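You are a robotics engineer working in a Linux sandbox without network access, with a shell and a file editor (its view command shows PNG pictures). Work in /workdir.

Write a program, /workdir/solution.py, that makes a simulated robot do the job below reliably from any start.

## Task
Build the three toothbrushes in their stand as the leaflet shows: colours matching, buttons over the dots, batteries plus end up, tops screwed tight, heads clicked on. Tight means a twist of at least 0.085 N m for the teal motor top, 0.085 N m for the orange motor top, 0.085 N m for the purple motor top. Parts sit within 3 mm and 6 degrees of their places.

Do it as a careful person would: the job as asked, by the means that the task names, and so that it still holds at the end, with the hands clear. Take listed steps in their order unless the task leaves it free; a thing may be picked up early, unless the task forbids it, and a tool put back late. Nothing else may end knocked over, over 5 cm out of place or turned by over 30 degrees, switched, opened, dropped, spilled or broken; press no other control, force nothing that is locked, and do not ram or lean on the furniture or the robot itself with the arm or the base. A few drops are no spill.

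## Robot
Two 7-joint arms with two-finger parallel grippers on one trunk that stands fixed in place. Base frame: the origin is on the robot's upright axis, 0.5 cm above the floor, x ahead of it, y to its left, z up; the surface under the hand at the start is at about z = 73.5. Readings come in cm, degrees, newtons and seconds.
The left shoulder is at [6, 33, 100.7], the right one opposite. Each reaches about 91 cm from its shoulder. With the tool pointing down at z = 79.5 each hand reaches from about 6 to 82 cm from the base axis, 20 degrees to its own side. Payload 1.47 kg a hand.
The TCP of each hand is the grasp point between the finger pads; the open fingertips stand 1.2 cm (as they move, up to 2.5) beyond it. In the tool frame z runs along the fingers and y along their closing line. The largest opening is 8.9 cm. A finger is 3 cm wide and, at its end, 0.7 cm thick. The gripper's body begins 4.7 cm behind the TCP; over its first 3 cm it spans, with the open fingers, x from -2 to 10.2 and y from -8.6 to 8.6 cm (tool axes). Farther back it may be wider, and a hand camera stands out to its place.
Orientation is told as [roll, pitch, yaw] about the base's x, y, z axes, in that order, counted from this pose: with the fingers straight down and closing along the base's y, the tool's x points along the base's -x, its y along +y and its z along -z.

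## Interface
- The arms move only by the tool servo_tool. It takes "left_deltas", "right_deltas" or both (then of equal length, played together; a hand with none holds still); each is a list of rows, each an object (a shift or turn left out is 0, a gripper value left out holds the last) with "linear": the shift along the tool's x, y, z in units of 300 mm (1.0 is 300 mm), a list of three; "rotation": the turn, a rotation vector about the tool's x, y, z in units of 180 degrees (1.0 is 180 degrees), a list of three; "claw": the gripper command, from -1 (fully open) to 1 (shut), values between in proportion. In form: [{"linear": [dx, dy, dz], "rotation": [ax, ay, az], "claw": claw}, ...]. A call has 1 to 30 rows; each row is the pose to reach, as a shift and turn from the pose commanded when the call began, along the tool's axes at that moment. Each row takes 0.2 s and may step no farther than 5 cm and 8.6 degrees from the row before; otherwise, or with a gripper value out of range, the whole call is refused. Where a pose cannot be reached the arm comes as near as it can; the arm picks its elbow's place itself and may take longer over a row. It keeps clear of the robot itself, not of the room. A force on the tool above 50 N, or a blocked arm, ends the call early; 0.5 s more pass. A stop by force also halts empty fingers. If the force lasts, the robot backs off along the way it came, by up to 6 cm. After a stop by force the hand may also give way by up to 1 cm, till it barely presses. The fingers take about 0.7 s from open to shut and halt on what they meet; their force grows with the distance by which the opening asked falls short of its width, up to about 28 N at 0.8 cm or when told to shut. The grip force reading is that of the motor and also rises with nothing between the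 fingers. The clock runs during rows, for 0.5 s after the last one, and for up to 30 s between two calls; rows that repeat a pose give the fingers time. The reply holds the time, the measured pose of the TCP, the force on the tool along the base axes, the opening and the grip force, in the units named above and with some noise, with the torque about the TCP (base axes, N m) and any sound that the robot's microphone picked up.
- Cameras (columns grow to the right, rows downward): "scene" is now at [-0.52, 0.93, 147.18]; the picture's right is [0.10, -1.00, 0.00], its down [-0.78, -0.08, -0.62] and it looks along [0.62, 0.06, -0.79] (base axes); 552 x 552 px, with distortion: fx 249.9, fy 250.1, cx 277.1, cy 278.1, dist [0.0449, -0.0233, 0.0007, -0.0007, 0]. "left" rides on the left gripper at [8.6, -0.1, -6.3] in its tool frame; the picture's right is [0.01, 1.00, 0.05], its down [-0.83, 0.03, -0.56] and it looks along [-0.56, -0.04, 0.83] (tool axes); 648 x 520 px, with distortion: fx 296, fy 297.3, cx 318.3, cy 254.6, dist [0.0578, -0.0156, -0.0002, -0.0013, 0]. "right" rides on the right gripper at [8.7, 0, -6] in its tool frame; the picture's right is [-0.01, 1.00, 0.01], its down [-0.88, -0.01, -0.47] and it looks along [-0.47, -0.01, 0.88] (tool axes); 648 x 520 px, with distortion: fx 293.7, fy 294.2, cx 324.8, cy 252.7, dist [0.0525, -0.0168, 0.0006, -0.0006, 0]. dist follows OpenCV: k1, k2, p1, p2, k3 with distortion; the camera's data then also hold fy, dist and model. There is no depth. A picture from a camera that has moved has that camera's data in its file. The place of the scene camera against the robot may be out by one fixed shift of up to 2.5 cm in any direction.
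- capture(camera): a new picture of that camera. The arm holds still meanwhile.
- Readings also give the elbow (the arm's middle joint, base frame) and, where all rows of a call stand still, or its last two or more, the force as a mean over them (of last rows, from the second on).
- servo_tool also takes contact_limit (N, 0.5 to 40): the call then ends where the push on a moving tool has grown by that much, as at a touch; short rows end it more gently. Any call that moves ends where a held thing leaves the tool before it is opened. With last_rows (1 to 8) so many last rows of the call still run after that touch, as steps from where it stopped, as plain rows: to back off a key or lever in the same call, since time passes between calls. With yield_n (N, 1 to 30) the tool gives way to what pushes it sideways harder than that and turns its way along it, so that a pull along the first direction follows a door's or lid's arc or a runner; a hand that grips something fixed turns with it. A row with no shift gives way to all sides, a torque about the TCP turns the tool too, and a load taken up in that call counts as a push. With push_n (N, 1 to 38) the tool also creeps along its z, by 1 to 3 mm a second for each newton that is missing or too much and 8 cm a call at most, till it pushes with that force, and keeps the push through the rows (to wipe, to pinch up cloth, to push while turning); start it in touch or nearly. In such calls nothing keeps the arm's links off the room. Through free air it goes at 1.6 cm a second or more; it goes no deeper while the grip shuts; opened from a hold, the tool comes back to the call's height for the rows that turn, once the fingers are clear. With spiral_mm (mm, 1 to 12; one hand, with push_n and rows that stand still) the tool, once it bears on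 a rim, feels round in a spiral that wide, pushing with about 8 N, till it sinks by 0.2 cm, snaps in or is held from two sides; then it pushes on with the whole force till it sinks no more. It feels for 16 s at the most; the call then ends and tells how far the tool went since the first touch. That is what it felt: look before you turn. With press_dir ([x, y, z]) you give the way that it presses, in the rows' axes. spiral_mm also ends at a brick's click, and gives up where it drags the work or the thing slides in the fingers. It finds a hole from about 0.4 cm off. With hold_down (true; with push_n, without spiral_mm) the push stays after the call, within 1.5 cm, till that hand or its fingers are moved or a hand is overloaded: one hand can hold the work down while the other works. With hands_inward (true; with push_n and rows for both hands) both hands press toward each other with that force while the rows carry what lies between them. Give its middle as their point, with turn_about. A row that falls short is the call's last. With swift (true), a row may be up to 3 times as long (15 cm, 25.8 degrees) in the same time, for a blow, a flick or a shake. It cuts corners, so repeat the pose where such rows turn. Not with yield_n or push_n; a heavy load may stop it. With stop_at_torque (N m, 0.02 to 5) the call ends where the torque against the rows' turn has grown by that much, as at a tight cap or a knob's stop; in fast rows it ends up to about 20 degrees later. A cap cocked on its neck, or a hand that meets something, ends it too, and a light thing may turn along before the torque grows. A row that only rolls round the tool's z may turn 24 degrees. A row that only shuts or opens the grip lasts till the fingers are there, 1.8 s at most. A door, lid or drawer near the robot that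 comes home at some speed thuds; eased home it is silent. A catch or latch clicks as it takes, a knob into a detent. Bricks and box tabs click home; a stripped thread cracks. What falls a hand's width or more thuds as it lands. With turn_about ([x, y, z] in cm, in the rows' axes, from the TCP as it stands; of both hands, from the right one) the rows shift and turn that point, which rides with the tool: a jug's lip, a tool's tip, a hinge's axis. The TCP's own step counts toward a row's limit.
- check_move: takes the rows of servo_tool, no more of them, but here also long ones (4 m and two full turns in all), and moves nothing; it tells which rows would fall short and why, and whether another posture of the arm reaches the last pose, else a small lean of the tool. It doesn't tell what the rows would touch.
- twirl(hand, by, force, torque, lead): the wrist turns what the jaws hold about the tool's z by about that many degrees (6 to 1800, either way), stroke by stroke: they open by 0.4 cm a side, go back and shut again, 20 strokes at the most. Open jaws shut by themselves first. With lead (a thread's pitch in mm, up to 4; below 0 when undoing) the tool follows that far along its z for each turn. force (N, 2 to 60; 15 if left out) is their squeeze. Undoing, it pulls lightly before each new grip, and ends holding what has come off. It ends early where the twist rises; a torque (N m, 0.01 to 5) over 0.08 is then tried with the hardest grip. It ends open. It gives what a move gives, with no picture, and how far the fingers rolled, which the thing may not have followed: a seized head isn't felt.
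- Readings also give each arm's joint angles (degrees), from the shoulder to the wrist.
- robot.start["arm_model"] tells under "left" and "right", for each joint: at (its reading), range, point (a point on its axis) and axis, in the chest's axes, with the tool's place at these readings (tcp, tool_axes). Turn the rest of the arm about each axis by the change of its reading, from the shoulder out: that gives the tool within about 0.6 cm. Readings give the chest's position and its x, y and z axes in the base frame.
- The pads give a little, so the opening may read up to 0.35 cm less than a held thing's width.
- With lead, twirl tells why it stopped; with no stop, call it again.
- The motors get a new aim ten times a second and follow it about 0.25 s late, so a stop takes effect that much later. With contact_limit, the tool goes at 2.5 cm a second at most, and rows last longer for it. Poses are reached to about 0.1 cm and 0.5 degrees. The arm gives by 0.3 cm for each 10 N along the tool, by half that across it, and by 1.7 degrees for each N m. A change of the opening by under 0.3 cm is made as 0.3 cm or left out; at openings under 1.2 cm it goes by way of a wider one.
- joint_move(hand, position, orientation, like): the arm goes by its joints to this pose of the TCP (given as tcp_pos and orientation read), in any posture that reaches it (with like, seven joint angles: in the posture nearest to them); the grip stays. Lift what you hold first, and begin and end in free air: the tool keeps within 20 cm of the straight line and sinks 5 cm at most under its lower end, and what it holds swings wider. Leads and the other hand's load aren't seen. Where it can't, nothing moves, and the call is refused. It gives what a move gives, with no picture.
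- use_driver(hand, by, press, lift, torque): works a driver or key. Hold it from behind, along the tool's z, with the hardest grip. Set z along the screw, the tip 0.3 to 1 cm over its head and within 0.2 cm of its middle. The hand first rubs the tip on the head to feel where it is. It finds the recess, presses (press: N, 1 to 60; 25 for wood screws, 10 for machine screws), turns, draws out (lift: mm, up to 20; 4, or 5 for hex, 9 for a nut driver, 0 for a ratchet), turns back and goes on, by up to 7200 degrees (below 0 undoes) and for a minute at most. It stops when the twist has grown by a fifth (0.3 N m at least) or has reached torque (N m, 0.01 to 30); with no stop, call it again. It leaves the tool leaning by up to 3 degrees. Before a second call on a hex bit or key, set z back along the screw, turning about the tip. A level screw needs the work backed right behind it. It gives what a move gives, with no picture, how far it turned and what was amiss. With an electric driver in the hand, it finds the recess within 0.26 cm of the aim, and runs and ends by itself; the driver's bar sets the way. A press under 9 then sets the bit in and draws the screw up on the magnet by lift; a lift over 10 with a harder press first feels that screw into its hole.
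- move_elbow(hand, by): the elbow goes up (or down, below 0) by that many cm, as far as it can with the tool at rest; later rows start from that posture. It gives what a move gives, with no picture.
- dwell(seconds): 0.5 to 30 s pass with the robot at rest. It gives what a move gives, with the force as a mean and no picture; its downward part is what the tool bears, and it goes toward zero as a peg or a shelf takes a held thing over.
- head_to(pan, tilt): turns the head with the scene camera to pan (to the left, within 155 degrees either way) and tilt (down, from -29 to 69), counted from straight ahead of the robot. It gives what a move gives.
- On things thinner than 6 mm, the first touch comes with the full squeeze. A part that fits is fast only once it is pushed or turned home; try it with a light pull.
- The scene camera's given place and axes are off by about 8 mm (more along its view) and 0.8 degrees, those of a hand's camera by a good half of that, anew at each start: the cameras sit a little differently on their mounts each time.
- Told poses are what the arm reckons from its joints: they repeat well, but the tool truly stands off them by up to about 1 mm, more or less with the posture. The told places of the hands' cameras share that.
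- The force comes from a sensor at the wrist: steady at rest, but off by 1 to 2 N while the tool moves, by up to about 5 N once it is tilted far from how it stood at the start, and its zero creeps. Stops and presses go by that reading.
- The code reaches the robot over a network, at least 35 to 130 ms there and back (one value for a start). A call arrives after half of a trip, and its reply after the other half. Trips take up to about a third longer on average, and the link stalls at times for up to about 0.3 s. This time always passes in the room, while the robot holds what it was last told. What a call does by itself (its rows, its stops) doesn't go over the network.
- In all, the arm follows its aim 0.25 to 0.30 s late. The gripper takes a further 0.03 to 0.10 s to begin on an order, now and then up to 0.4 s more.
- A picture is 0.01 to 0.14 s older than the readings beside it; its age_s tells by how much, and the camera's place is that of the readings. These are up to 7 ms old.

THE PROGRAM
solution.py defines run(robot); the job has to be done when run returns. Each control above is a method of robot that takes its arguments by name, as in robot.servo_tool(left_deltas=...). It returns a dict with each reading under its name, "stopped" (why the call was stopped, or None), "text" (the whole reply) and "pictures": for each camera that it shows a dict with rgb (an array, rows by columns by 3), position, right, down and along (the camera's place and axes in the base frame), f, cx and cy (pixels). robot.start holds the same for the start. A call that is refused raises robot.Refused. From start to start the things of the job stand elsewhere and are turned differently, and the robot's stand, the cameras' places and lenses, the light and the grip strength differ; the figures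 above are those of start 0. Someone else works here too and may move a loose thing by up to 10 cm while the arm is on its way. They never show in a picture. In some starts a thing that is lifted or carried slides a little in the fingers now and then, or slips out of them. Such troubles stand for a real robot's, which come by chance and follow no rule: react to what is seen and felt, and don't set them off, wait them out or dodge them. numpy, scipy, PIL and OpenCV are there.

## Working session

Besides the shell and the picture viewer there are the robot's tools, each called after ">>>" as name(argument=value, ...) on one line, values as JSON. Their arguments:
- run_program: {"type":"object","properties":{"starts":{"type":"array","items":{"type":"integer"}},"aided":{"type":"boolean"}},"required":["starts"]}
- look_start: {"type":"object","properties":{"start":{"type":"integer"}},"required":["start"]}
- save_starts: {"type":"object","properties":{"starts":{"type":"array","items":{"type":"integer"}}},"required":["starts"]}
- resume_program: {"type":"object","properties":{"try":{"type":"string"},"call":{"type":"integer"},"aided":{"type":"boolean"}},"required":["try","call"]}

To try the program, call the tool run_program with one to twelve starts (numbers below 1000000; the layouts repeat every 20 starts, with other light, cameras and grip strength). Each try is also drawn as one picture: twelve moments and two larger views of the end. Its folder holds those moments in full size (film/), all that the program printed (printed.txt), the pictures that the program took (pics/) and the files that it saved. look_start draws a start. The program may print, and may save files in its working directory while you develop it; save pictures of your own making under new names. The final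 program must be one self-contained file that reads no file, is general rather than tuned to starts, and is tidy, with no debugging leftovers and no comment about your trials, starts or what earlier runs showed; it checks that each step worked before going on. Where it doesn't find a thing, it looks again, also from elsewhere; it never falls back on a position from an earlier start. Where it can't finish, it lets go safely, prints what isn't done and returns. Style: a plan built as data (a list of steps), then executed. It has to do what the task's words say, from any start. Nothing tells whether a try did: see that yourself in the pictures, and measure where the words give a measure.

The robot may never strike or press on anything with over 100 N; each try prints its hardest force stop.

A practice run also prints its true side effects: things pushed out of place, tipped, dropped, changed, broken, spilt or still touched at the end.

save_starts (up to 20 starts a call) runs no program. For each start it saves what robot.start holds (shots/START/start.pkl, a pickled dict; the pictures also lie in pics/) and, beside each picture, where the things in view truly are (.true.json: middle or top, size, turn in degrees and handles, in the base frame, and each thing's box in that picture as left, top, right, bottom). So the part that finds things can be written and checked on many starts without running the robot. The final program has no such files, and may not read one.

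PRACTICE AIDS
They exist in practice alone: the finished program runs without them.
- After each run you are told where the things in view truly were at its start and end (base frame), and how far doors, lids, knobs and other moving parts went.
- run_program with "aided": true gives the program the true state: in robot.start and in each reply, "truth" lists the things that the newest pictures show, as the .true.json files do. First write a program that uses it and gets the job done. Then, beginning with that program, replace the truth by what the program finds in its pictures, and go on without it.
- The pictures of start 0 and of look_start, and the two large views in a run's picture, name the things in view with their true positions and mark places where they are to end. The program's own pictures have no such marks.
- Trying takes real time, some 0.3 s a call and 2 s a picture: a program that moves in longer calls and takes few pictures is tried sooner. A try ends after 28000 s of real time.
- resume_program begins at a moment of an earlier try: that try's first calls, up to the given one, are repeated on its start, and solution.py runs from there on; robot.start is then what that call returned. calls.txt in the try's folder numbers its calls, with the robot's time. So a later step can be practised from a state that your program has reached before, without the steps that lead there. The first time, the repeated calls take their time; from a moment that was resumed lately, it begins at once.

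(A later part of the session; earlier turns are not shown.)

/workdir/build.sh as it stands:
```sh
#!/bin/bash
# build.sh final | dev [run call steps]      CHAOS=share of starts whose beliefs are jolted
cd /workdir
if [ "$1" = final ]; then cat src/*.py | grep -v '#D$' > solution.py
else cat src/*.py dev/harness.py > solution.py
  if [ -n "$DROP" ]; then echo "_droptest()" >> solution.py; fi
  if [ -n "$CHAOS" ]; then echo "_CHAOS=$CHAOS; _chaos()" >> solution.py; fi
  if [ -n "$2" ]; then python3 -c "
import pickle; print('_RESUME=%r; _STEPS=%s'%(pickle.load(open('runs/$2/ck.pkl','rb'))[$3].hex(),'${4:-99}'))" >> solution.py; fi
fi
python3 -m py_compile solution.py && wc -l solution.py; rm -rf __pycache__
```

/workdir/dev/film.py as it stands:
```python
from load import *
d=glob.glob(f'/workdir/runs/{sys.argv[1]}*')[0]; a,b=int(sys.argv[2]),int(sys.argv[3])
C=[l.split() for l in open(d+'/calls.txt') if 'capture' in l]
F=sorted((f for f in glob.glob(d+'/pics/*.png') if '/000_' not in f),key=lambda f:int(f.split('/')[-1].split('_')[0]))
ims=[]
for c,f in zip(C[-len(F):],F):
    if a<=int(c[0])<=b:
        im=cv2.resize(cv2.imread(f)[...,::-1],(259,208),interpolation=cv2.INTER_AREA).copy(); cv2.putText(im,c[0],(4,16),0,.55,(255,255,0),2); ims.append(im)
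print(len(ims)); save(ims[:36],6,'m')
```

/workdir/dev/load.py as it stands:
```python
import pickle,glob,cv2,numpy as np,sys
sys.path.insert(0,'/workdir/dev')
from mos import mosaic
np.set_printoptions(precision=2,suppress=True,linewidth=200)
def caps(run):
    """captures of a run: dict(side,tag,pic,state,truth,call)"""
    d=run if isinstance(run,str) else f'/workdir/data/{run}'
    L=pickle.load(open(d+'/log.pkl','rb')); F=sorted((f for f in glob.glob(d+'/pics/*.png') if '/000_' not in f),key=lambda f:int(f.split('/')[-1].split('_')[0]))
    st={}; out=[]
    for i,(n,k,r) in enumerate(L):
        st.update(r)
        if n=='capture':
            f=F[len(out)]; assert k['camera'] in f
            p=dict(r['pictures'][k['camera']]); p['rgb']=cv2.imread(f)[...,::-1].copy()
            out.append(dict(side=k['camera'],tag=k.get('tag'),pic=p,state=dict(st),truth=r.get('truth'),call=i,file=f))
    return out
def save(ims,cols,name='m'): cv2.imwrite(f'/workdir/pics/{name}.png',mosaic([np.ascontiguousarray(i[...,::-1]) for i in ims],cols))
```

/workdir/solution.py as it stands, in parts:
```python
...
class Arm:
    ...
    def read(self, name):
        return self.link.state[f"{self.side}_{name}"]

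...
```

View /workdir/runs/040_start329/pics/990_right.png

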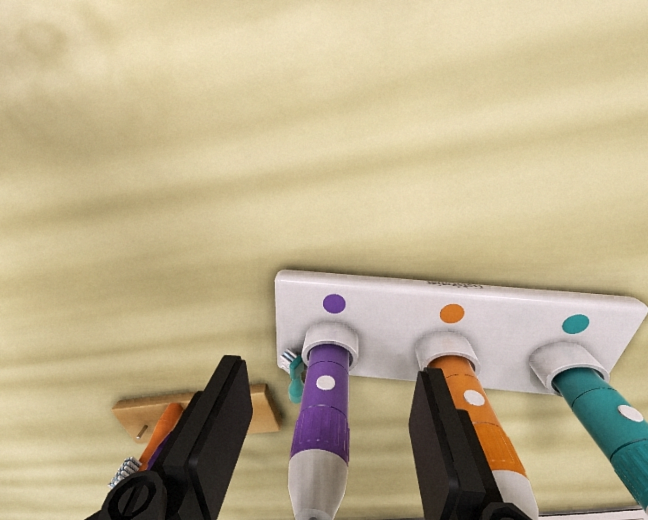

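```bash
cd /workdir && ./build.sh final && awk 'length>100' solution.py; grep -nE 'dbg|versus|#D|checkpoint|resumed|yaws|open\(' solution.py; wc -l solution.py; python3 -m pyflakes solution.py 2>&1 | head; python3 -c "import ast;ast.parse(open('solution.py').read())"; cp solution.py data/final_041.py; diff data/final_038.py solution.py
```

```text
1851 solution.py
424:def best_match(pattern, reach, yaws, where=True):
431:    for yaw in yaws:
715:            yaws = [0] if abs(rest[2, 2]) > 0.9 and part.kind != "head" else range(0, 360, 30)
716:            for spot in cells[peaks(votes, 10 if len(yaws) == 1 else 5)]:
717:                yield spot, [turned_about(spot, yaw, shift(*spot - centre) @ rest) for yaw in yaws]
1851 solution.py
python3.13: No module named pyflakes
1043c1043,1044
<             cost = (np.maximum(2 - room, 0) ** 2 + np.maximum(1 - spare / 15, 0)
---
>             across_chest = np.maximum(high[:, 0] - 72, 0)
>             cost = (np.maximum(2 - room, 0) ** 2 + np.maximum(1 - spare / 15, 0) + across_chest / 3
1258c1259
<                 cost = abs(lean) / 20 + extra
---
>                 cost = abs(lean) / 20
1268c1269
<                 yield Grip(arm, lean, side @ tips @ fingers, size.width, cost)
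---
>                 yield Grip(arm, lean, side @ tips @ fingers, size.width, cost + extra)
1273c1274
<         for arm, lean, side, off in product(self.arms, (0, -8, 8, -15, 15), (-90, 90),
---
>         for arm, lean, side, off in product(self.arms, (0, -8, 8, -15, 15, -30, 30), (-90, 90),
1346,1347c1347,1350
<             else:
<                 onward = [replace(grip, cost=25) for grip in onward if grip.lean == 55]
---
>             else:  # it is laid down only so that it can be stood up from there
>                 stands = self.stopovers(part, self.world.resting(UPRIGHT), part.pose[:3, 3])[:16]
>                 onward = self.at(part, [replace(grip, cost=grip.cost + 25) for grip in onward
>                                         if 55 <= grip.lean <= 75], stands)
```

>>> run_program(starts=[410,411,412,413,414,415,416,417,418,419,406,409])

```text
start 410: the program ran to its end; ended at 1209 s after 757 calls; force stops 0; side effects: none; picture: runs/041_start410/film.png
truly, at the start (base frame, cm): toothbrush stand middle [45.6, -10.2, 75.9], turned 72.0 degrees; teal toothbrush handle middle [66.9, 41.2, 77.7], turned -179.0 degrees; toothbrush battery middle [47.1, 29.9, 76.6], turned 7.0 degrees; orange toothbrush handle middle [58.3, 30.7, 77.7], turned -132.0 degrees; toothbrush battery middle [70.6, 6.2, 76.6], turned -152.0 degrees; purple toothbrush handle middle [62.0, 5.2, 77.7], turned -145.0 degrees; toothbrush battery middle [68.2, 10.8, 76.6], turned -18.0 degrees; teal motor top middle [58.1, -10.8, 75.3], turned 70.0 degrees; teal brush head middle [56.0, -34.2, 78.7], turned -126.0 degrees; orange motor top middle [32.6, -18.4, 75.3], turned 91.0 degrees; orange brush head middle [57.0, -28.7, 78.7], turned -127.0 degrees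; purple motor top middle [60.2, -5.3, 75.3], turned -8.0 degrees; purple brush head middle [60.6, -24.1, 78.7], turned -117.0 degrees; peg block middle [56.9, -29.9, 75.4], turned -115.0 degrees; battery block middle [65.0, 21.5, 75.0], turned -139.0 degrees
truly, at the end (base frame, cm): toothbrush stand middle [45.5, -10.2, 75.9], turned 71.0 degrees; teal toothbrush handle middle [42.8, -16.9, 79.3], turned 72.0 degrees; orange toothbrush handle middle [45.2, -10.1, 79.3], turned 71.0 degrees; purple toothbrush handle middle [47.5, -3.1, 79.3], turned 72.0 degrees; teal motor top middle [42.8, -16.9, 84.8], turned 177.0 degrees; teal brush head middle [43.1, -17.0, 89.3], turned 72.0 degrees; orange motor top middle [45.2, -10.1, 84.8], turned -133.0 degrees; orange brush head middle [45.4, -10.1, 89.3], turned 71.0 degrees; purple motor top middle [47.5, -3.1, 84.8], turned 1.0 degrees; purple brush head middle [47.7, -3.2, 89.3], turned 70.0 degrees; peg block middle [56.9, -29.9, 75.4], turned -115.0 degrees
All done.

start 411: the program ran to its end; ended at 1461 s after 906 calls; force stops 0; side effects: none; picture: runs/041_start411/film.png
truly, at the start (base frame, cm): toothbrush stand middle [61.6, -7.0, 76.1], turned -18.0 degrees; teal toothbrush handle middle [86.4, 5.5, 78.0], turned 66.0 degrees; toothbrush battery middle [69.0, 27.3, 76.9], turned -72.0 degrees; orange toothbrush handle middle [64.4, 31.8, 78.0], turned -24.0 degrees; toothbrush battery middle [64.6, 3.2, 76.9], turned 129.0 degrees; purple toothbrush handle middle [57.4, 21.8, 78.0], turned 67.0 degrees; toothbrush battery middle [70.5, 15.6, 76.9], turned -35.0 degrees; teal motor top middle [82.3, -35.9, 75.5], turned -101.0 degrees; teal brush head middle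 [62.2, -27.5, 79.0], turned -125.0 degrees; orange motor top middle [51.1, -31.9, 75.5], turned 157.0 degrees; orange brush head middle [64.7, -21.5, 79.0], turned -123.0 degrees; purple motor top middle [74.6, -20.4, 75.5], turned -159.0 degrees; purple brush head middle [59.1, -30.3, 79.0], turned -118.0 degrees; peg block middle [62.7, -25.0, 75.6], turned -127.0 degrees
truly, at the end (base frame, cm): toothbrush stand middle [61.6, -7.0, 76.1], turned -19.0 degrees; teal toothbrush handle middle [54.7, -4.2, 79.6], turned -18.0 degrees; orange toothbrush handle middle [61.7, -6.6, 79.6], turned -18.0 degrees; purple toothbrush handle middle [68.8, -9.0, 79.6], turned -18.0 degrees; teal motor top middle [54.7, -4.2, 85.2], turned -106.0 degrees; teal brush head middle [54.6, -4.4, 89.9], turned -18.0 degrees; orange motor top middle [61.7, -6.6, 85.2], turned 137.0 degrees; orange brush head middle [61.7, -6.8, 89.9], turned -19.0 degrees; purple motor top middle [68.8, -9.0, 85.2], turned 167.0 degrees; purple brush head middle [68.7, -9.2, 89.9], turned -19.0 degrees
All done.

start 412: the program ran to its end; ended at 1312 s after 812 calls; force stops 0; side effects: none; picture: runs/041_start412/film.png
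truly, at the start (base frame, cm): toothbrush stand middle [51.8, -1.4, 75.3], turned -96.0 degrees; teal toothbrush handle middle [32.8, 0.7, 77.3], turned -66.0 degrees; toothbrush battery middle [67.5, 20.2, 76.0], turned -65.0 degrees; orange toothbrush handle middle [40.3, 1.2, 77.3], turned -71.0 degrees; toothbrush battery middle [35.5, 25.0, 76.0], turned -123.0 degrees; purple toothbrush handle middle [64.9, 6.8, 77.3], turned -8.0 degrees; toothbrush battery middle [53.8, 32.2, 76.0], turned -47.0 degrees; teal motor top middle [58.7, -15.5, 74.6], turned 140.0 degrees; teal brush head middle [58.9, -27.2, 78.2], turned -114.0 degrees; orange motor top middle [46.1, -43.4, 74.6], turned 68.0 degrees; orange brush head middle [58.4, -36.1, 78.2], turned -95.0 degrees; purple motor top middle [37.9, -6.0, 74.6], turned 157.0 degrees; purple brush head middle [59.4, -30.5, 78.2], turned -55.0 degrees; battery block middle [59.4, 23.9, 76.0], turned -107.0 degrees; peg block middle [58.1, -32.7, 74.6], turned -91.0 degrees; leaflet middle [81.2, -17.0, 86.6], turned -90.0 degrees
truly, at the end (base frame, cm): toothbrush stand middle [51.7, -1.4, 75.3], turned -96.0 degrees; teal toothbrush handle middle [52.9, 6.4, 79.0], turned -96.0 degrees; orange toothbrush handle middle [52.2, -1.5, 79.0], turned -94.0 degrees; purple toothbrush handle middle [51.4, -9.3, 79.0], turned -96.0 degrees; toothbrush battery middle [51.4, -9.3, 81.5], turned -71.0 degrees; teal motor top middle [52.9, 6.4, 84.9], turned -97.0 degrees; teal brush head middle [52.7, 6.5, 89.9], turned -96.0 degrees; orange motor top middle [52.2, -1.5, 84.9], turned -24.0 degrees; orange brush head middle [52.0, -1.4, 89.9], turned -95.0 degrees; purple motor top middle [51.4, -9.3, 84.9], turned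 18.0 degrees; purple brush head middle [51.2, -9.3, 89.9], turned -95.0 degrees; peg block middle [58.1, -32.7, 74.6], turned -90.0 degrees; battery block middle [59.4, 23.9, 76.0], turned -107.0 degrees
All done.

start 413: the program ran to its end; ended at 1322 s after 825 calls; force stops 0; side effects: none; picture: runs/041_start413/film.png
truly, at the start (base frame, cm): toothbrush stand middle [49.6, -0.9, 76.2], turned 118.0 degrees; teal toothbrush handle middle [33.6, 22.6, 78.3], turned -104.0 degrees; toothbrush battery middle [38.1, 20.5, 77.0], turned -38.0 degrees; orange toothbrush handle middle [66.6, 3.7, 78.3], turned 90.0 degrees; toothbrush battery middle [45.5, 17.8, 77.0], turned 107.0 degrees; purple toothbrush handle middle [69.9, 21.6, 78.3], turned 158.0 degrees; toothbrush battery middle [53.6, 30.6, 77.0], turned 26.0 degrees; teal motor top middle [39.1, -20.1, 75.6], turned -148.0 degrees; teal brush head middle [72.8, -27.3, 79.2], turned -74.0 degrees; orange motor top middle [59.6, -38.1, 75.6], turned -159.0 degrees; orange brush head middle [69.7, -22.5, 79.2], turned -87.0 degrees; purple motor top middle [41.0, -27.7, 75.6], turned -128.0 degrees; purple brush head middle [71.6, -33.4, 79.2], turned -87.0 degrees; peg block middle [72.2, -27.3, 75.6], turned -87.0 degrees; battery block middle [55.5, 20.2, 75.3], turned -60.0 degrees
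truly, at the end (base frame, cm): toothbrush stand middle [49.6, -0.9, 76.2], turned 118.0 degrees; teal toothbrush handle middle [52.9, -8.1, 80.0], turned 119.0 degrees; orange toothbrush handle middle [49.2, -1.1, 80.0], turned 119.0 degrees; purple toothbrush handle middle [45.4, 5.9, 80.0], turned 118.0 degrees; teal motor top middle [52.9, -8.1, 86.0], turned -161.0 degrees; teal brush head middle [53.1, -8.0, 91.0], turned 117.0 degrees; orange motor top middle [49.2, -1.1, 86.0], turned 0.0 degrees; orange brush head middle [49.4, -1.0, 91.0], turned 117.0 degrees; purple motor top middle [45.4, 5.9, 86.0], turned 1.0 degrees; purple brush head middle [45.6, 6.1, 91.0], turned 117.0 degrees; battery block middle [55.5, 20.2, 75.3], turned -60.0 degrees
All done.

start 414: the program ran to its end; ended at 1330 s after 824 calls; force stops 0; side effects: none; picture: runs/041_start414/film.png
truly, at the start (base frame, cm): toothbrush stand middle [67.2, -14.8, 76.1], turned -155.0 degrees; teal toothbrush handle middle [50.9, 25.2, 78.0], turned -20.0 degrees; toothbrush battery middle [44.1, -7.7, 76.8], turned -120.0 degrees; orange toothbrush handle middle [54.9, 24.4, 78.0], turned 97.0 degrees; toothbrush battery middle [58.7, 8.3, 76.8], turned -122.0 degrees; purple toothbrush handle middle [41.8, 1.7, 78.0], turned -81.0 degrees; toothbrush battery middle [57.8, 14.9, 76.8], turned 96.0 degrees; teal motor top middle [46.8, -20.3, 75.5], turned -111.0 degrees; teal brush head middle [71.4, -40.9, 78.8], turned -54.0 degrees; orange motor top middle [66.3, -24.8, 75.5], turned 180.0 degrees; orange brush head middle [67.1, -36.9, 78.8], turned -57.0 degrees; purple motor top middle [56.8, -27.6, 75.5], turned 148.0 degrees; purple brush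 head middle [66.3, -31.1, 78.8], turned -61.0 degrees; peg block middle [68.5, -36.9, 75.5], turned -61.0 degrees; battery block middle [70.0, 20.4, 75.2], turned -141.0 degrees
truly, at the end (base frame, cm): toothbrush stand middle [67.2, -14.8, 76.1], turned -155.0 degrees; teal toothbrush handle middle [74.0, -12.1, 79.5], turned -156.0 degrees; orange toothbrush handle middle [67.4, -15.2, 79.5], turned -155.0 degrees; purple toothbrush handle middle [60.8, -18.2, 79.5], turned -155.0 degrees; toothbrush battery middle [60.8, -18.2, 81.9], turned 14.0 degrees; teal motor top middle [74.0, -12.1, 85.0], turned 9.0 degrees; teal brush head middle [73.9, -11.9, 89.6], turned -155.0 degrees; orange motor top middle [67.4, -15.2, 85.0], turned 2.0 degrees; orange brush head middle [67.3, -15.0, 89.6], turned -155.0 degrees; purple motor top middle [60.8, -18.2, 85.0], turned 72.0 degrees; purple brush head middle [60.7, -18.0, 89.6], turned -155.0 degrees
All done.

start 415: the program ran to its end; ended at 1241 s after 751 calls; force stops 0; side effects: none; picture: runs/041_start415/film.png
truly, at the start (base frame, cm): toothbrush stand middle [46.8, 7.5, 75.2], turned -1.0 degrees; teal toothbrush handle middle [37.9, 22.6, 77.1], turned -74.0 degrees; toothbrush battery middle [42.6, 29.6, 75.9], turned -121.0 degrees; orange toothbrush handle middle [34.7, 42.1, 77.1], turned -93.0 degrees; toothbrush battery middle [58.3, 39.3, 75.9], turned -49.0 degrees; purple toothbrush handle middle [40.1, 36.7, 77.1], turned 43.0 degrees; toothbrush battery middle [58.5, 23.3, 75.9], turned 120.0 degrees; teal motor top middle [44.5, -7.7, 74.6], turned 8.0 degrees; teal brush head middle [44.1, -20.2, 78.0], turned -48.0 degrees; orange motor top middle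 [56.6, -14.2, 74.6], turned -172.0 degrees; orange brush head middle [45.2, -22.7, 78.0], turned -27.0 degrees; purple motor top middle [59.1, -20.5, 74.6], turned 39.0 degrees; purple brush head middle [39.1, -19.6, 78.0], turned -26.0 degrees; battery block middle [51.6, 30.8, 74.4], turned -80.0 degrees; peg block middle [42.6, -21.1, 74.7], turned -40.0 degrees; leaflet middle [77.6, 14.6, 86.8], turned -73.0 degrees
truly, at the end (base frame, cm): toothbrush stand middle [46.9, 7.6, 75.2], turned -2.0 degrees; teal toothbrush handle middle [39.7, 8.1, 78.6], turned -1.0 degrees; orange toothbrush handle middle [46.9, 7.9, 78.6], turned -2.0 degrees; purple toothbrush handle middle [54.1, 7.8, 78.6], turned -1.0 degrees; teal motor top middle [39.7, 8.1, 84.0], turned 140.0 degrees; teal brush head middle [39.7, 7.9, 88.6], turned -3.0 degrees; orange motor top middle [46.9, 7.9, 84.0], turned 14.0 degrees; orange brush head middle [46.9, 7.7, 88.6], turned -2.0 degrees; purple motor top middle [54.1, 7.8, 84.0], turned -150.0 degrees; purple brush head middle [54.1, 7.6, 88.6], turned -2.0 degrees; battery block middle [51.6, 30.8, 74.4], turned -80.0 degrees; peg block middle [42.6, -21.1, 74.7], turned -40.0 degrees
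All done.

start 416: the program ran to its end; ended at 1346 s after 791 calls; force stops 0; side effects: none; picture: runs/041_start416/film.png
truly, at the start (base frame, cm): toothbrush stand middle [62.7, -0.9, 75.2], turned -60.0 degrees; teal toothbrush handle middle [40.7, 27.7, 76.9], turned 154.0 degrees; toothbrush battery middle [40.5, 15.2, 75.8], turned -16.0 degrees; orange toothbrush handle middle [42.7, 19.7, 76.9], turned 46.0 degrees; toothbrush battery middle [52.3, 11.3, 75.8], turned 13.0 degrees; purple toothbrush handle middle [63.4, 32.9, 76.9], turned -91.0 degrees; toothbrush battery middle [33.5, 26.4, 75.8], turned 89.0 degrees; teal motor top middle [55.7, -47.7, 74.6], turned -152.0 degrees; teal brush head middle [43.4, -14.7, 77.8], turned -50.0 degrees; orange motor top middle [66.0, -25.2, 74.6], turned 97.0 degrees; orange brush head middle [47.6, -21.3, 77.8], turned -28.0 degrees; purple motor top middle [46.7, 1.1, 74.6], turned 166.0 degrees; purple brush head middle [50.7, -23.5, 77.8], turned -71.0 degrees; peg block middle [48.4, -19.9, 74.7], turned -64.0 degrees; battery block middle [57.5, 25.2, 75.8], turned -40.0 degrees; leaflet middle [84.9, -8.1, 86.8], turned -78.0 degrees
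truly, at the end (base frame, cm): toothbrush stand middle [62.7, -0.9, 75.2], turned -60.0 degrees; teal toothbrush handle middle [59.6, 5.3, 78.4], turned -60.0 degrees; orange toothbrush handle middle [63.0, -0.7, 78.4], turned -60.0 degrees; purple toothbrush handle middle [66.5, -6.7, 78.4], turned -60.0 degrees; teal motor top middle [59.6, 5.3, 83.7], turned -42.0 degrees; teal brush head middle [59.4, 5.2, 88.0], turned -61.0 degrees; orange motor top middle [63.0, -0.7, 83.7], turned -54.0 degrees; orange brush head middle [62.9, -0.8, 88.0], turned -60.0 degrees; purple motor top middle [66.5, -6.7, 83.7], turned -50.0 degrees; purple brush head middle [66.4, -6.8, 88.0], turned -61.0 degrees; battery block middle [57.5, 25.2, 75.8], turned -40.0 degrees; peg block middle [48.4, -19.9, 74.7], turned -64.0 degrees
All done.

start 417: the program ran to its end; ended at 1278 s after 816 calls; force stops 0; side effects: none; picture: runs/041_start417/film.png
truly, at the start (base frame, cm): toothbrush stand middle [46.0, 7.0, 76.0], turned 175.0 degrees; teal toothbrush handle middle [47.6, -17.3, 77.8], turned -145.0 degrees; toothbrush battery middle [66.4, 32.8, 76.7], turned 12.0 degrees; orange toothbrush handle middle [49.2, 36.8, 77.8], turned -59.0 degrees; toothbrush battery middle [68.8, -6.9, 76.7], turned 126.0 degrees; purple toothbrush handle middle [33.2, 19.5, 77.8], turned -104.0 degrees; toothbrush battery middle [43.0, -1.0, 76.7], turned -132.0 degrees; teal motor top middle [53.5, -2.7, 75.5], turned 96.0 degrees; teal brush head middle [55.4, -21.7, 78.7], turned -73.0 degrees; orange motor top middle [33.7, -14.8, 75.4], turned -136.0 degrees; orange brush head middle [59.8, -24.6, 78.7], turned -55.0 degrees; purple motor top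 middle [41.5, -23.1, 75.5], turned 106.0 degrees; purple brush head middle [63.4, -30.9, 78.7], turned -29.0 degrees; battery block middle [61.3, 24.9, 75.2], turned -37.0 degrees; peg block middle [60.8, -25.6, 75.5], turned -55.0 degrees; leaflet middle [86.2, 5.0, 87.6], turned -88.0 degrees
truly, at the end (base frame, cm): toothbrush stand middle [45.9, 7.0, 76.0], turned 175.0 degrees; teal toothbrush handle middle [52.8, 6.0, 79.3], turned 175.0 degrees; orange toothbrush handle middle [45.8, 6.7, 79.3], turned 176.0 degrees; purple toothbrush handle middle [38.9, 7.3, 79.3], turned 176.0 degrees; teal motor top middle [52.8, 6.0, 84.6], turned 155.0 degrees; teal brush head middle [52.8, 6.2, 89.0], turned 175.0 degrees; orange motor top middle [45.8, 6.7, 84.6], turned 157.0 degrees; orange brush head middle [45.9, 6.9, 89.0], turned 175.0 degrees; purple motor top middle [38.9, 7.3, 84.6], turned 146.0 degrees; purple brush head middle [38.9, 7.5, 89.0], turned 176.0 degrees; peg block middle [60.8, -25.6, 75.5], turned -55.0 degrees; battery block middle [61.3, 24.9, 75.2], turned -37.0 degrees
All done.

start 418: the program ran to its end; ended at 1359 s after 835 calls; force stops 0; side effects: none; picture: runs/041_start418/film.png
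truly, at the start (base frame, cm): toothbrush stand middle [49.8, -20.4, 76.2], turned -125.0 degrees; teal toothbrush handle middle [64.4, -13.8, 78.2], turned -91.0 degrees; toothbrush battery middle [62.5, -2.7, 77.0], turned 79.0 degrees; orange toothbrush handle middle [41.8, 25.2, 78.2], turned 5.0 degrees; toothbrush battery middle [51.5, -3.0, 77.0], turned 171.0 degrees; purple toothbrush handle middle [35.1, 10.7, 78.2], turned 123.0 degrees; toothbrush battery middle [64.9, 3.8, 77.0], turned 85.0 degrees; teal motor top middle [61.4, -33.0, 75.6], turned 66.0 degrees; teal brush head middle [52.9, -34.5, 79.2], turned -77.0 degrees; orange motor top middle [35.7, -36.6, 75.6], turned 175.0 degrees; orange brush head middle [48.1, -42.9, 79.2], turned -118.0 degrees; purple motor top middle [33.1, -23.3, 75.6], turned -48.0 degrees; purple brush head middle [51.1, -39.5, 79.2], turned -84.0 degrees; battery block middle [50.8, 9.7, 75.3], turned -105.0 degrees; peg block middle [51.3, -40.5, 75.7], turned -115.0 degrees
truly, at the end (base frame, cm): toothbrush stand middle [49.8, -20.4, 76.2], turned -126.0 degrees; teal toothbrush handle middle [54.7, -14.2, 79.9], turned -124.0 degrees; toothbrush battery middle [50.2, -20.6, 82.4], turned 26.0 degrees; orange toothbrush handle middle [50.1, -20.6, 79.9], turned -127.0 degrees; toothbrush battery middle [45.6, -27.0, 82.4], turned 131.0 degrees; purple toothbrush handle middle [45.6, -27.0, 79.9], turned -125.0 degrees; teal motor top middle [54.7, -14.2, 85.8], turned -154.0 degrees; teal brush head middle [54.5, -14.1, 90.6], turned -126.0 degrees; orange motor top middle [50.1, -20.6, 85.8], turned -125.0 degrees; orange brush head middle [49.9, -20.4, 90.6], turned -125.0 degrees; purple motor top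 middle [45.6, -27.0, 85.8], turned -149.0 degrees; purple brush head middle [45.4, -26.8, 90.6], turned -126.0 degrees; peg block middle [51.3, -40.5, 75.7], turned -115.0 degrees
All done.

start 419: the program ran to its end; ended at 1458 s after 878 calls; force stops 0; side effects: none; picture: runs/041_start419/film.png
truly, at the start (base frame, cm): toothbrush stand middle [71.8, -5.1, 75.1], turned 12.0 degrees; teal toothbrush handle middle [78.3, 11.9, 77.0], turned 84.0 degrees; toothbrush battery middle [49.6, 18.5, 75.9], turned 108.0 degrees; orange toothbrush handle middle [52.3, 5.1, 77.0], turned -167.0 degrees; toothbrush battery middle [52.2, 26.3, 75.9], turned -19.0 degrees; purple toothbrush handle middle [70.7, 12.7, 77.0], turned -179.0 degrees; toothbrush battery middle [57.6, 19.8, 75.9], turned 167.0 degrees; teal motor top middle [55.6, -26.2, 74.5], turned 52.0 degrees; teal brush head middle [65.8, -23.9, 78.0], turned -99.0 degrees; orange motor top middle [51.2, -16.0, 74.5], turned -128.0 degrees; orange brush head middle [68.7, -21.4, 78.0], turned -116.0 degrees; purple motor top middle [64.2, -34.8, 74.5], turned -107.0 degrees; purple brush head middle [71.5, -16.3, 78.0], turned -123.0 degrees; peg block middle [69.7, -19.2, 74.6], turned -117.0 degrees
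truly, at the end (base frame, cm): toothbrush stand middle [71.8, -5.1, 75.1], turned 12.0 degrees; teal toothbrush handle middle [64.4, -6.2, 78.7], turned 9.0 degrees; orange toothbrush handle middle [71.8, -4.7, 78.7], turned 11.0 degrees; purple toothbrush handle middle [79.1, -3.1, 78.7], turned 11.0 degrees; toothbrush battery middle [64.4, -6.2, 81.1], turned 132.0 degrees; teal motor top middle [64.4, -6.2, 84.4], turned -56.0 degrees; teal brush head middle [65.8, -23.9, 78.0], turned -99.0 degrees; orange motor top middle [71.8, -4.7, 84.4], turned -90.0 degrees; orange brush head middle [68.7, -21.4, 78.0], turned -116.0 degrees; purple motor top middle [79.1, -3.1, 84.4], turned -26.0 degrees; purple brush head middle [50.3, -13.9, 76.8], turned 89.0 degrees
Could not set the purple brush's head on: the seat of the purple brush's head has moved.
Could not set the purple brush's head on: the seat of the purple brush's head has moved.
Could not set the purple brush's head on: the seat of the purple brush's head has moved.
Could not set the purple brush's head on: the seat of the purple brush's head has moved.
Not done: set the purple brush's head on; click the purple brush's head home; set the orange brush's head on; click the orange brush's head home; set the teal brush's head on; click the teal brush's head home; see that the button of the purple brush's handle is still over its dot; see that the button of the orange brush's handle is still over its dot; see that the button of the teal brush's handle is still over its dot

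start 406: the program ran to its end; ended at 1230 s after 773 calls; force stops 0; side effects: none; picture: runs/041_start406/film.png
truly, at the start (base frame, cm): toothbrush stand middle [36.5, 1.4, 75.8], turned 104.0 degrees; teal toothbrush handle middle [52.0, 37.6, 77.7], turned -158.0 degrees; toothbrush battery middle [48.6, 4.7, 76.5], turned 96.0 degrees; orange toothbrush handle middle [50.8, -2.3, 77.7], turned -151.0 degrees; toothbrush battery middle [39.9, 27.9, 76.5], turned 18.0 degrees; purple toothbrush handle middle [54.1, -5.7, 77.7], turned 137.0 degrees; toothbrush battery middle [45.9, -5.1, 76.5], turned -157.0 degrees; teal motor top middle [49.5, -18.8, 75.2], turned -132.0 degrees; teal brush head middle [60.1, -22.6, 78.7], turned -88.0 degrees; orange motor top middle [48.6, 12.0, 75.2], turned 15.0 degrees; orange brush head middle [60.0, -12.5, 78.7], turned -93.0 degrees; purple motor top middle [55.2, -36.1, 75.2], turned 47.0 degrees; purple brush head middle [61.6, -15.2, 78.7], turned -88.0 degrees; battery block middle [51.3, 23.6, 74.9], turned -85.0 degrees; peg block middle [61.7, -18.1, 75.3], turned -89.0 degrees; leaflet middle [80.8, -11.5, 87.3], turned -77.0 degrees
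truly, at the end (base frame, cm): toothbrush stand middle [36.5, 1.4, 75.8], turned 104.0 degrees; teal toothbrush handle middle [37.9, -5.9, 79.3], turned 105.0 degrees; orange toothbrush handle middle [36.2, 1.3, 79.3], turned 104.0 degrees; purple toothbrush handle middle [34.4, 8.5, 79.3], turned 104.0 degrees; teal motor top middle [37.9, -5.9, 84.9], turned -168.0 degrees; teal brush head middle [38.1, -5.9, 89.5], turned 103.0 degrees; orange motor top middle [36.2, 1.3, 84.9], turned -172.0 degrees; orange brush head middle [36.4, 1.3, 89.5], turned 104.0 degrees; purple motor top middle [34.4, 8.5, 84.9], turned 172.0 degrees; purple brush head middle [34.6, 8.5, 89.5], turned 105.0 degrees; battery block middle [51.3, 23.6, 74.9], turned -85.0 degrees
All done.

start 409: the program ran to its end; ended at 1422 s after 872 calls; force stops 0; side effects: none; picture: runs/041_start409/film.png
truly, at the start (base frame, cm): toothbrush stand middle [62.0, 0.1, 75.4], turned -92.0 degrees; teal toothbrush handle middle [81.4, -0.1, 77.3], turned -2.0 degrees; toothbrush battery middle [76.0, 9.4, 76.1], turned 100.0 degrees; orange toothbrush handle middle [38.6, 28.2, 77.3], turned 73.0 degrees; toothbrush battery middle [44.3, -4.8, 76.1], turned -159.0 degrees; purple toothbrush handle middle [75.4, -4.9, 77.3], turned -39.0 degrees; toothbrush battery middle [49.1, 1.5, 76.1], turned -97.0 degrees; teal motor top middle [61.3, -41.2, 74.7], turned -60.0 degrees; teal brush head middle [70.8, -17.4, 78.2], turned -65.0 degrees; orange motor top middle [51.0, -8.0, 74.8], turned 17.0 degrees; orange brush head middle [70.8, -20.8, 78.2], turned -62.0 degrees; purple motor top middle [55.3, -18.2, 74.8], turned -9.0 degrees; purple brush head middle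 [74.3, -22.3, 78.2], turned -81.0 degrees; peg block middle [72.6, -19.4, 74.8], turned -76.0 degrees; battery block middle [62.0, 26.4, 74.5], turned -84.0 degrees
truly, at the end (base frame, cm): toothbrush stand middle [62.1, 0.1, 75.4], turned -92.0 degrees; teal toothbrush handle middle [62.7, 7.6, 78.9], turned -92.0 degrees; orange toothbrush handle middle [62.5, 0.0, 78.9], turned -92.0 degrees; toothbrush battery middle [62.3, -7.5, 81.3], turned 154.0 degrees; purple toothbrush handle middle [62.2, -7.5, 78.9], turned -91.0 degrees; teal motor top middle [62.7, 7.6, 84.6], turned -72.0 degrees; teal brush head middle [62.5, 7.6, 89.3], turned -92.0 degrees; orange motor top middle [62.5, 0.0, 84.6], turned -111.0 degrees; orange brush head middle [62.3, 0.1, 89.3], turned -92.0 degrees; purple motor top middle [62.2, -7.5, 84.6], turned -8.0 degrees; purple brush head middle [62.0, -7.5, 89.3], turned -92.0 degrees
All done.
```

```bash
cd /workdir && ls runs/041_start419 && cat runs/041_start419/printed.txt | cut -c1-200 && grep -n capture runs/041_start419/calls.txt | tail -50 | cut -c1-160
```

```text
calls.txt
film
film.png
pics
printed.txt
solution.py
Could not set the purple brush's head on: the seat of the purple brush's head has moved.
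Could not set the purple brush's head on: the seat of the purple brush's head has moved.
Could not set the purple brush's head on: the seat of the purple brush's head has moved.
Could not set the purple brush's head on: the seat of the purple brush's head has moved.
Not done: set the purple brush's head on; click the purple brush's head home; set the orange brush's head on; click the orange brush's head home; set the teal brush's head on; click the teal brush's h
570:570 943.5 s capture
573:573 950.2 s capture
578:578 957.9 s capture
582:582 963.5 s capture
589:589 974.2 s capture
600:600 992.1 s capture
603:603 995.6 s capture
607:607 1001.7 s capture
676:676 1119.8 s capture
680:680 1124.0 s capture
684:684 1131.5 s capture
695:695 1150.0 s capture
699:699 1154.3 s capture
702:702 1159.5 s capture
705:705 1165.9 s capture
709:709 1175.8 s capture
713:713 1181.8 s capture
719:719 1190.6 s capture
727:727 1206.6 s capture
730:730 1213.5 s capture
734:734 1222.2 s capture
738:738 1228.1 s capture
744:744 1237.2 s capture
751:751 1247.6 s capture
754:754 1251.7 s capture
758:758 1257.4 s capture
766:766 1271.6 s capture
769:769 1278.5 s capture
773:773 1286.6 s capture
777:777 1292.4 s capture
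782:782 1300.2 s capture
789:789 1310.0 s capture
792:792 1314.1 s capture
796:796 1319.9 s capture
804:804 1334.2 s capture
807:807 1341.1 s capture
811:811 1349.3 s capture
815:815 1355.2 s capture
820:820 1363.0 s capture
827:827 1372.6 s capture
830:830 1376.6 s capture
834:834 1382.4 s capture
842:842 1397.0 s capture
845:845 1403.9 s capture
849:849 1412.0 s capture
853:853 1417.7 s capture
858:858 1425.3 s capture
865:865 1435.0 s capture
868:868 1439.0 s capture
872:872 1444.8 s capture
```

```bash
cd /workdir && cat src/35_world.py
```

```text
# --------------------------------------------------------------------- world

# The share of a thing's edges that has to show for it to count as found, as found on its
# brush (where its neighbours hide much of it), and as still being where it was.
FOUND, FOUND_MOUNTED, STILL_THERE = 0.55, 0.45, 0.3
ASKEW = np.array([1, 1, 1, 15, 15, 0])  # the slack of a part that leans, in its own axes


@dataclass(eq=False)
class Part:
    kind: str
    colour: str  # of the toothbrush that it belongs to
    pose: np.ndarray = None
    facing_known: bool = False
    mounted: bool = False
    screwed: float = 0.0  # the angle by which it was turned on its thread
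    clicked: bool = False

    def __str__(self):
        return f"{self.colour} brush's {self.kind}"

    @property
    def paint(self):
        return "green" if self.kind == "battery" else self.colour

    @property
    def has_front(self):
        return self.kind in ("handle", "head")

    @property
    def standing(self):
        return self.pose[2, 2] > 0.8

    @property
    def upright(self):
        return self.pose[2, 2] > 0.99


def filled(*spans):
    """Points that fill a box."""
    return grid(*[np.linspace(low, high, int(1.9 + (high - low) / 1.2)) for low, high in spans])


def prism(points):
    """Points on the upright prism round a convex piece."""
    low, high = points[:, 2].min(), points[:, 2].max()
    ring = points[(points @ lathe((0, 1))[::4].T).argmax(0)] * [1, 1, 0]
    return np.vstack([ring + [0, 0, z] for z in np.linspace(low, high, 2 + int(high - low))])


class World:
    """What is known of the things on the table."""

    def __init__(self):
        self.table = 73.5  # roughly, until it is measured
        self.scale = 1.0  # the set's size varies by some percent
        self.stand = None
        self.order = COLOURS  # of the dots along the stand's x
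        self.leaflet = None  # the middle of its lower edge, with x away from its face
        self.blocks = []
        self.extent = None  # the outline of the area in which the things lie
        self.parts = {(kind, colour): Part(kind, colour) for kind in SHAPES for colour in COLOURS}

    def measures(self, part):
        return Measures(*self.scale * np.array(astuple(MEASURES[part.kind])))

    def socket(self, colour):
        along = SOCKET_PITCH * (self.order.index(colour) - 1)
        return self.stand @ shift(*self.scale * np.array([along, 0, PLATE]))

    def dot(self, colour):
        return apply(self.socket(colour), [0, -DOT_OFFSET * self.scale, 0])

    def brush(self, colour):
        """The parts mounted so far, from the handle up."""
        return [part for part in self.parts.values() if part.colour == colour and part.mounted]

    def known(self, *but):
        return [part for part in self.parts.values() if part.pose is not None and part not in but]

    def middle(self, part):
        return apply(part.pose, [0, 0, self.measures(part).length / 2])

    def body(self, part):
        return apply(part.pose, self.scale * HULLS[part.kind])

    def pieces(self, part):
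        """The part's convex pieces, without what is hidden inside its neighbours."""
        low, high, own = 0, np.inf, self.measures(part)
        if part.mounted:
            low = own.sunk * (part.kind in ("handle", "battery"))
            seats = [self.measures(other).seat - own.seat for other in self.brush(part.colour)[2:]]
            high = min([seat for seat in seats if seat > 0], default=np.inf)
        pieces = [(part.paint if finish == "paint" else finish,
                   np.clip(self.scale * points, [-np.inf, -np.inf, low], [np.inf, np.inf, high]))
                  for finish, points in SHAPES[part.kind]]
        return [piece for piece in pieces if np.ptp(piece[1][:, 2]) > 0.1]

    def carrier(self, part):
        """The part in or on which this one is mounted."""
        kind = {"battery": "handle", "top": "handle", "head": "top"}.get(part.kind)
        return self.parts.get((kind, part.colour))

    def seat(self, part):
        """The pose at which a part is to end."""
        return self.socket(part.colour) @ shift(z=self.measures(part).seat)

    def collars(self):
        collar = self.scale * lathe((0, 1.8, 1.43), (COLLAR - PLATE, 1.8, 1.43))[::2]
        return [apply(self.socket(colour), collar) for colour in COLOURS]

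    def obstacles(self, *but):
        """Points on everything that the hands have to keep clear of."""
        clouds = [np.zeros((0, 3)), *self.blocks]
        if self.leaflet is not None:
            face = filled((0, 0), (-22, 22), (0, 30))
            clouds.append(apply(self.leaflet @ shift(-0.5) @ turn(y=25), face))
        if self.stand is not None:
            plate = filled((-11.5, 11.5), (-4.4, 3.6), (0.5, PLATE - 0.1))
            clouds += [apply(self.stand, self.scale * plate), *self.collars()]
        clouds += [apply(part.pose, prism(points))
                   for part in self.known(*but) for _, points in self.pieces(part)]
        return np.vstack(clouds)

    def free_spots(self, part):
        """Spots on the table among the things, with the room round each."""
        spots = grid(np.arange(26, 76, 2), np.arange(-44, 45, 2))
        spots = spots[[cv2.pointPolygonTest(self.extent, spot, False) > 0 for spot in spots]]
        rooms, _ = KDTree(self.obstacles(part)[:, :2]).query(spots)
        return spots[rooms > 3.5], rooms[rooms > 3.5]

    def on_leaflet(self, points):
        """Which points lie in the leaflet or behind it."""
        x, y, z = np.moveaxis(apply(inv(self.leaflet), points), -1, 0)
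        return (x > 0.45 * z - 0.5) & (abs(y) < 22 + 0.6 * x)

    def find_stand(self, views):
        """Look for three dots in a row, with the sockets to one side of them."""
        marks = round_marks(views, self.table + PLATE, 0.25)
        spots = {colour: np.reshape([spot for _, name, spot in marks if name == colour], (-1, 3))
                 for colour in COLOURS}
        rows = []
        for order in permutations(COLOURS):
            for first, last in product(spots[order[0]], spots[order[2]]):
                if abs(norm(last - first) / (2 * SOCKET_PITCH) - 1) < 0.13:
                    votes = [(norm(spots[colour] - spot, axis=1) < 0.8).sum()
                             for colour, spot in zip(order, (first, (first + last) / 2, last))]
                    rows.append((np.prod(votes), order, first, last))
        votes, order, first, last = max(rows, key=itemgetter(0), default=[0] * 4)
        if not votes:
            return False
        pose = shift(*(first + last) / 2) @ turn(z=heading(last - first))
        plate, ahead, behind = (self.tint(apply(pose, grid((-4, 4), [y], [0])), views)
                                for y in (0, -4, 4))
        if norm(ahead - plate) < norm(behind - plate):
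            pose, order = pose @ turn(z=180), order[::-1]
        self.move_stand(pose @ shift(0, DOT_OFFSET * self.scale, -PLATE))
        self.order = order
        return True

    def move_stand(self, pose):
        for part in self.known():
            if part.mounted:
                part.pose = pose @ inv(self.stand) @ part.pose
        self.stand = pose

    def confirm_stand(self, views, *hiding):
        """Refine the stand's pose by its dots; false if they are in sight but not there."""
        dots = [(colour, self.scale * lathe((0, 0.73)) + apply(inv(self.stand), self.dot(colour)))
                for colour in COLOURS]
        hiding = [*hiding, *self.collars(), *map(self.body, self.known())]
        views = [view.without(hiding) for view in views]
        pose = fit(dots, self.stand, views, np.array([0.3, 0.3, 0, 0, 0, 1]))
        in_sight = sum(len(visible_edges(view, placed(dots, pose))[0]) for view in views)
        dbg('stand', in_sight, support(dots, pose, views), (inv(self.stand) @ pose)[:2, 3], rotvec(inv(self.stand) @ pose)[2], versus_stand(pose, self))  #D
        if support(dots, pose, views) < FOUND:
            return in_sight < 15
        self.move_stand(pose)
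        return True

    @staticmethod
    def tint(points, views):
        return np.median([sample(view.signals["white"], view.project(point[None]))
                          for view in views for point in points if view.shows(point)] or [0])

    def calibrate(self, views):
        """Fit the cameras' mounts and the stand's place and size to the dots in the views.

        Gives the views that agree with the result.
        """
        arms, stand = list(dict.fromkeys(view.arm for view in views)), self.stand
        marks = [(view, colour, view.project(spot))
                 for view, colour, spot in round_marks(views, self.table + PLATE, 0.05)
                 if norm(spot - self.dot(colour)) < 3]

        def misses(values):
            self.stand = stand @ shift(*values[:3]) @ turn(z=values[3])
            self.table, self.scale = self.stand[2, 3], 1 + values[4] / 20
            sags = {}  # each arm also stands a little off its readings
            for arm, (place, axes, sag) in zip(arms, values[5:].reshape(-1, 3, 3)):
                arm.mount, sags[arm] = shift(*place * [0.5, 0.5, 1.4]) @ turn(*axes / 2), sag / 10
            return np.hstack([view.project(self.dot(colour) + sags[view.arm]) - pixel
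                              for view, colour, pixel in marks] + [values[5:]])

        values = np.zeros(5 + 9 * len(arms))
        for loss in ("soft_l1", "cauchy"):
            values = least_squares(misses, values, loss=loss).x
        left = norm(misses(values)[:2 * len(marks)].reshape(-1, 2), axis=1)
        return {view for (view, _, _), miss in zip(marks, left) if miss < 1.5}

    def find_leaflet(self, views):
        def paper(view, pixels):
            whiteness = sample(view.signals["white"], pixels) - levels[view.arm]
            return whiteness + 0.2 * abs(edginess(view, pixels))

        levels = {arm: np.median([view.signals["white"] for view in views if view.arm is arm])
                  for arm in {view.arm for view in views}}
        self.leaflet = shift(z=self.table) @ find_sheet(table_map(views, self.table, paper), 42)

    def find_blocks(self, views):
        """Find the block under the heads, then the other, flat or on its side, by their tops."""
        cells = map_cells(self.table)
        free = ~self.on_leaflet(cells) & (abs(apply(inv(self.stand), cells)) > [13, 5, 1]).any(2)
        low, high = (table_map(views, self.table + level, edginess) for level in (1.4, 4.9))
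        pegged, plain = [(low, 5, 1.1)], [(low, 5, 2.6), (high, 1.8, CLUTTER_HEIGHT)]
        heads = [part for part in self.known() if part.kind == "head"]
        self.blocks = [apply(head.pose, lathe((0.7, 0.2), (1.4, 0.2))[::8]) for head in heads]
        for ways, parts, reach in ((pegged, heads, 5), (plain, self.known(), 30)):
            near = np.min([norm(cells - part.pose[:3, 3], axis=2) for part in parts], 0) < reach
            near &= (cells[..., 0] > 30) & (abs(cells[..., 1]) < 52)
            matches = [(*find_rectangle(edges * free, 15, width, near), width, height)
                       for edges, width, height in ways]
            _, pose, width, height = max(matches, key=lambda match: match[0] + match[3] / 30)
            box = filled((-8, 8), (-width / 2 - 0.2, width / 2 + 0.2), (0.5, height))
            self.blocks.append(apply(shift(z=self.table) @ pose, box))
            free &= (abs(apply(inv(pose), cells)[..., :2]) > [9, 4]).any(2)

    def guesses(self, part, views, level):
        """Spots at which the views show the part's colour, each with the poses to try there."""
        def stain(view, pixels):
            signal = view.signals[part.paint]
            background = max(np.median(signal[::8, ::8]) + 0.04, 0)
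            return np.maximum(sample(signal, pixels) - background, 0)

        for rest in RESTS[part.kind]:
            rest = shift(z=level) @ self.resting(rest)
            centre = apply(rest, [0, 0, self.measures(part).painted])
            cells, votes = map_cells(centre[2]), table_map(views, centre[2], stain)
            votes = cv2.GaussianBlur(votes, (0, 0), 2) - cv2.GaussianBlur(votes, (0, 0), 8)
            votes *= ~self.on_leaflet(cells) & ~self.taken(cells, part)
            yaws = [0] if abs(rest[2, 2]) > 0.9 and part.kind != "head" else range(0, 360, 30)
            for spot in cells[peaks(votes, 10 if len(yaws) == 1 else 5)]:
                yield spot, [turned_about(spot, yaw, shift(*spot - centre) @ rest) for yaw in yaws]

    def alike(self, part):
        return [other for other in self.known(part) if other.paint == part.paint]

    def taken(self, points, part):
        """Which points lie at another part of the same paint."""
        return np.any([norm((points - self.middle(other))[..., :2], axis=-1) < 1.3
                       for other in self.alike(part)], axis=0)

    def resting(self, rest):
        return frame(rest[:3, :3], rest[:3, 3] * self.scale + [0, 0, self.table])

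    def match(self, part, pose, views, slack):
        """Fit a part to the views, from this pose on: (score, pose)."""
        pieces, askew = self.pieces(part), slack is ASKEW
        if askew:
            for reaches in ((12, 12, 12), REACHES):
                pivot = pose @ shift(z=self.measures(part).length / 2)
                pose = fit(pieces, pose, views, slack, reaches, pivot)
        else:
            pose = fit(pieces, pose, views, slack)
        return support(pieces, pose, views) - 0.1 * askew, pose

    def sightings(self, part, views, level, slack):
        """The part's matches at all likely spots, were it to rest this high over the table."""
        pieces, half = self.pieces(part), self.measures(part).length / 2
        for spot, poses in self.guesses(part, views, level):
            around = spot + grid((-1, 1), (-1, 1), [0])
            near = sorted((view for view in views if view.shows(around).all()),
                          key=lambda view: norm(view.place - spot))[:4]
            if near:
                for pose in sorted(poses, key=lambda pose: -support(pieces, pose, near, 7))[:2]:
                    score, pose = self.match(part, pose, near, slack)
                    if not self.taken(apply(pose, [0, 0, half]), part):
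                        yield score, pose

    def search(self, part, views):
        """Look for a loose part on the table, or else on the things there; true if it is found."""
        part.pose, part.facing_known = None, False
        views = [view.without(map(self.body, self.alike(part))) for view in views]
        for level, slack in ((0, self.slack(part, 1)), (0.7, ASKEW), (1.5, ASKEW)):
            sightings = self.sightings(part, views, level, slack)
            score, pose = max(sightings, key=itemgetter(0), default=(0, None))
            dbg('search', part, level, len(views), score, score and versus(part, pose, self))  #D
            if score > FOUND:
                part.pose = pose
                return True
        return False

    @staticmethod
    def slack(part, across):
        """How far a resting part may be off: heads stand on a block of uncertain height."""
        return np.array([across, across, 0.15 if part.kind == "head" else 0.04, 0, 0, 20])

    def find_things(self, views):
        self.find_leaflet(views)
        for part in self.parts.values():
            if part.pose is None:
                self.search(part, views)
        self.find_blocks(views)
        points = self.obstacles()
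        self.extent = cv2.convexHull(np.float32(points[points[:, 2] < self.table + 2, :2]))

    def clear_views(self, part, views, *hiding):
        """The views without the things that stand between the camera and a part."""
        def nearer(view):
            far = norm((self.middle(part) - view.place)[:2]) - 1
            return [self.body(other) for other in self.known(part)
                    if norm((self.middle(other) - view.place)[:2]) < far]

        return [view.without([*hiding, *nearer(view)]) for view in views]

    def still_there(self, part, view, *hiding):
        pieces, (view,) = self.pieces(part), self.clear_views(part, [view], *hiding)
        hidden = len(visible_edges(view, placed(pieces, part.pose))[0]) < 25
        dbg('there', part, hidden, support(pieces, part.pose, [view], 4), versus(part, part.pose, self))  #D
        return hidden or support(pieces, part.pose, [view], 4) > STILL_THERE

    def confirm(self, part, views, slack):
        """Refine a part's pose; false if the views do not show it thereabouts."""
        views = self.clear_views(part, views)
        enough = FOUND_MOUNTED if part.mounted else FOUND
        matches = [self.match(part, part.pose, views, slack)]
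        if matches[0][0] < enough or not part.upright:
            reverse = part.pose @ shift(z=self.measures(part).length) @ turn(y=180)
            matches += [self.match(part, pose @ shift(z=z), views, ASKEW)
                        for pose, z in product((part.pose, reverse), (0, -1, 1))]
        score, pose = max(matches, key=itemgetter(0))
        dbg('confirm', part, len(views), matches[0][0], score, 'ASKEW' * bool(score > matches[0][0]), 'moved', (pose - part.pose)[:3, 3], rotvec(pose @ inv(part.pose)), versus(part, pose, self))  #D
        if score < enough:
            return False
        part.pose = pose
        return True

    def find_front(self, part, views):
        """Turn a standing part's pose till its button or bristles are where the views show them."""
        def shows_front(pose):
            return part.kind == "head" or any(self.shows_button(part, pose, view) for view in views)

        pieces, views = self.pieces(part), self.clear_views(part, views)
        pose = max(spun(part.pose, 15),
                   key=lambda pose: support(pieces, pose, views, 4) + shows_front(pose))
        for reaches in ((6, 6, 4), (4, 4, 3)):
            pose = fit(pieces, pose, views, self.slack(part, 0.3), reaches)
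        part.pose, part.facing_known = pose, shows_front(pose)
        dbg('front', part, part.facing_known, versus(part, part.pose, self))  #D

    def shows_button(self, handle, pose, view):
        spots = apply(pose, self.scale * grid([0], [-1.27], (5.25, 4.2, 6.2)))
        button, *paint = sample(view.signals[handle.colour], view.project(spots))
        in_sight = view.shows(spots).all() and apply(inv(pose), view.place)[1] < -3
        return in_sight and button < min(paint) - 0.08
```

```bash
cd /workdir && ls runs/041_start419/pics | grep png | tail -45 | tr '\n' ' '; ./py film.py 041_start419 695 760; cat exp/film.py 2>/dev/null || cat film.py; cat py
```

```text
653_right.png 656_right.png 660_right.png 731_right.png 736_right.png 740_right.png 751_right.png 755_right.png 758_right.png 761_right.png 765_right.png 769_right.png 776_right.png 784_right.png 787_right.png 791_right.png 795_right.png 801_right.png 809_right.png 812_right.png 816_right.png 824_right.png 827_right.png 831_right.png 835_right.png 840_right.png 847_right.png 851_right.png 855_right.png 863_right.png 866_right.png 870_right.png 874_right.png 879_right.png 886_right.png 889_right.png 894_right.png 902_right.png 905_right.png 909_right.png 913_right.png 918_right.png 925_right.png 928_right.png 932_right.png 15
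#!/bin/bash
cd /workdir/dev; OMP_NUM_THREADS=1 PYTHONPATH=$PYTHONPATH:/workdir/dev exec python3 "$@"cat: film.py: No such file or directory
```

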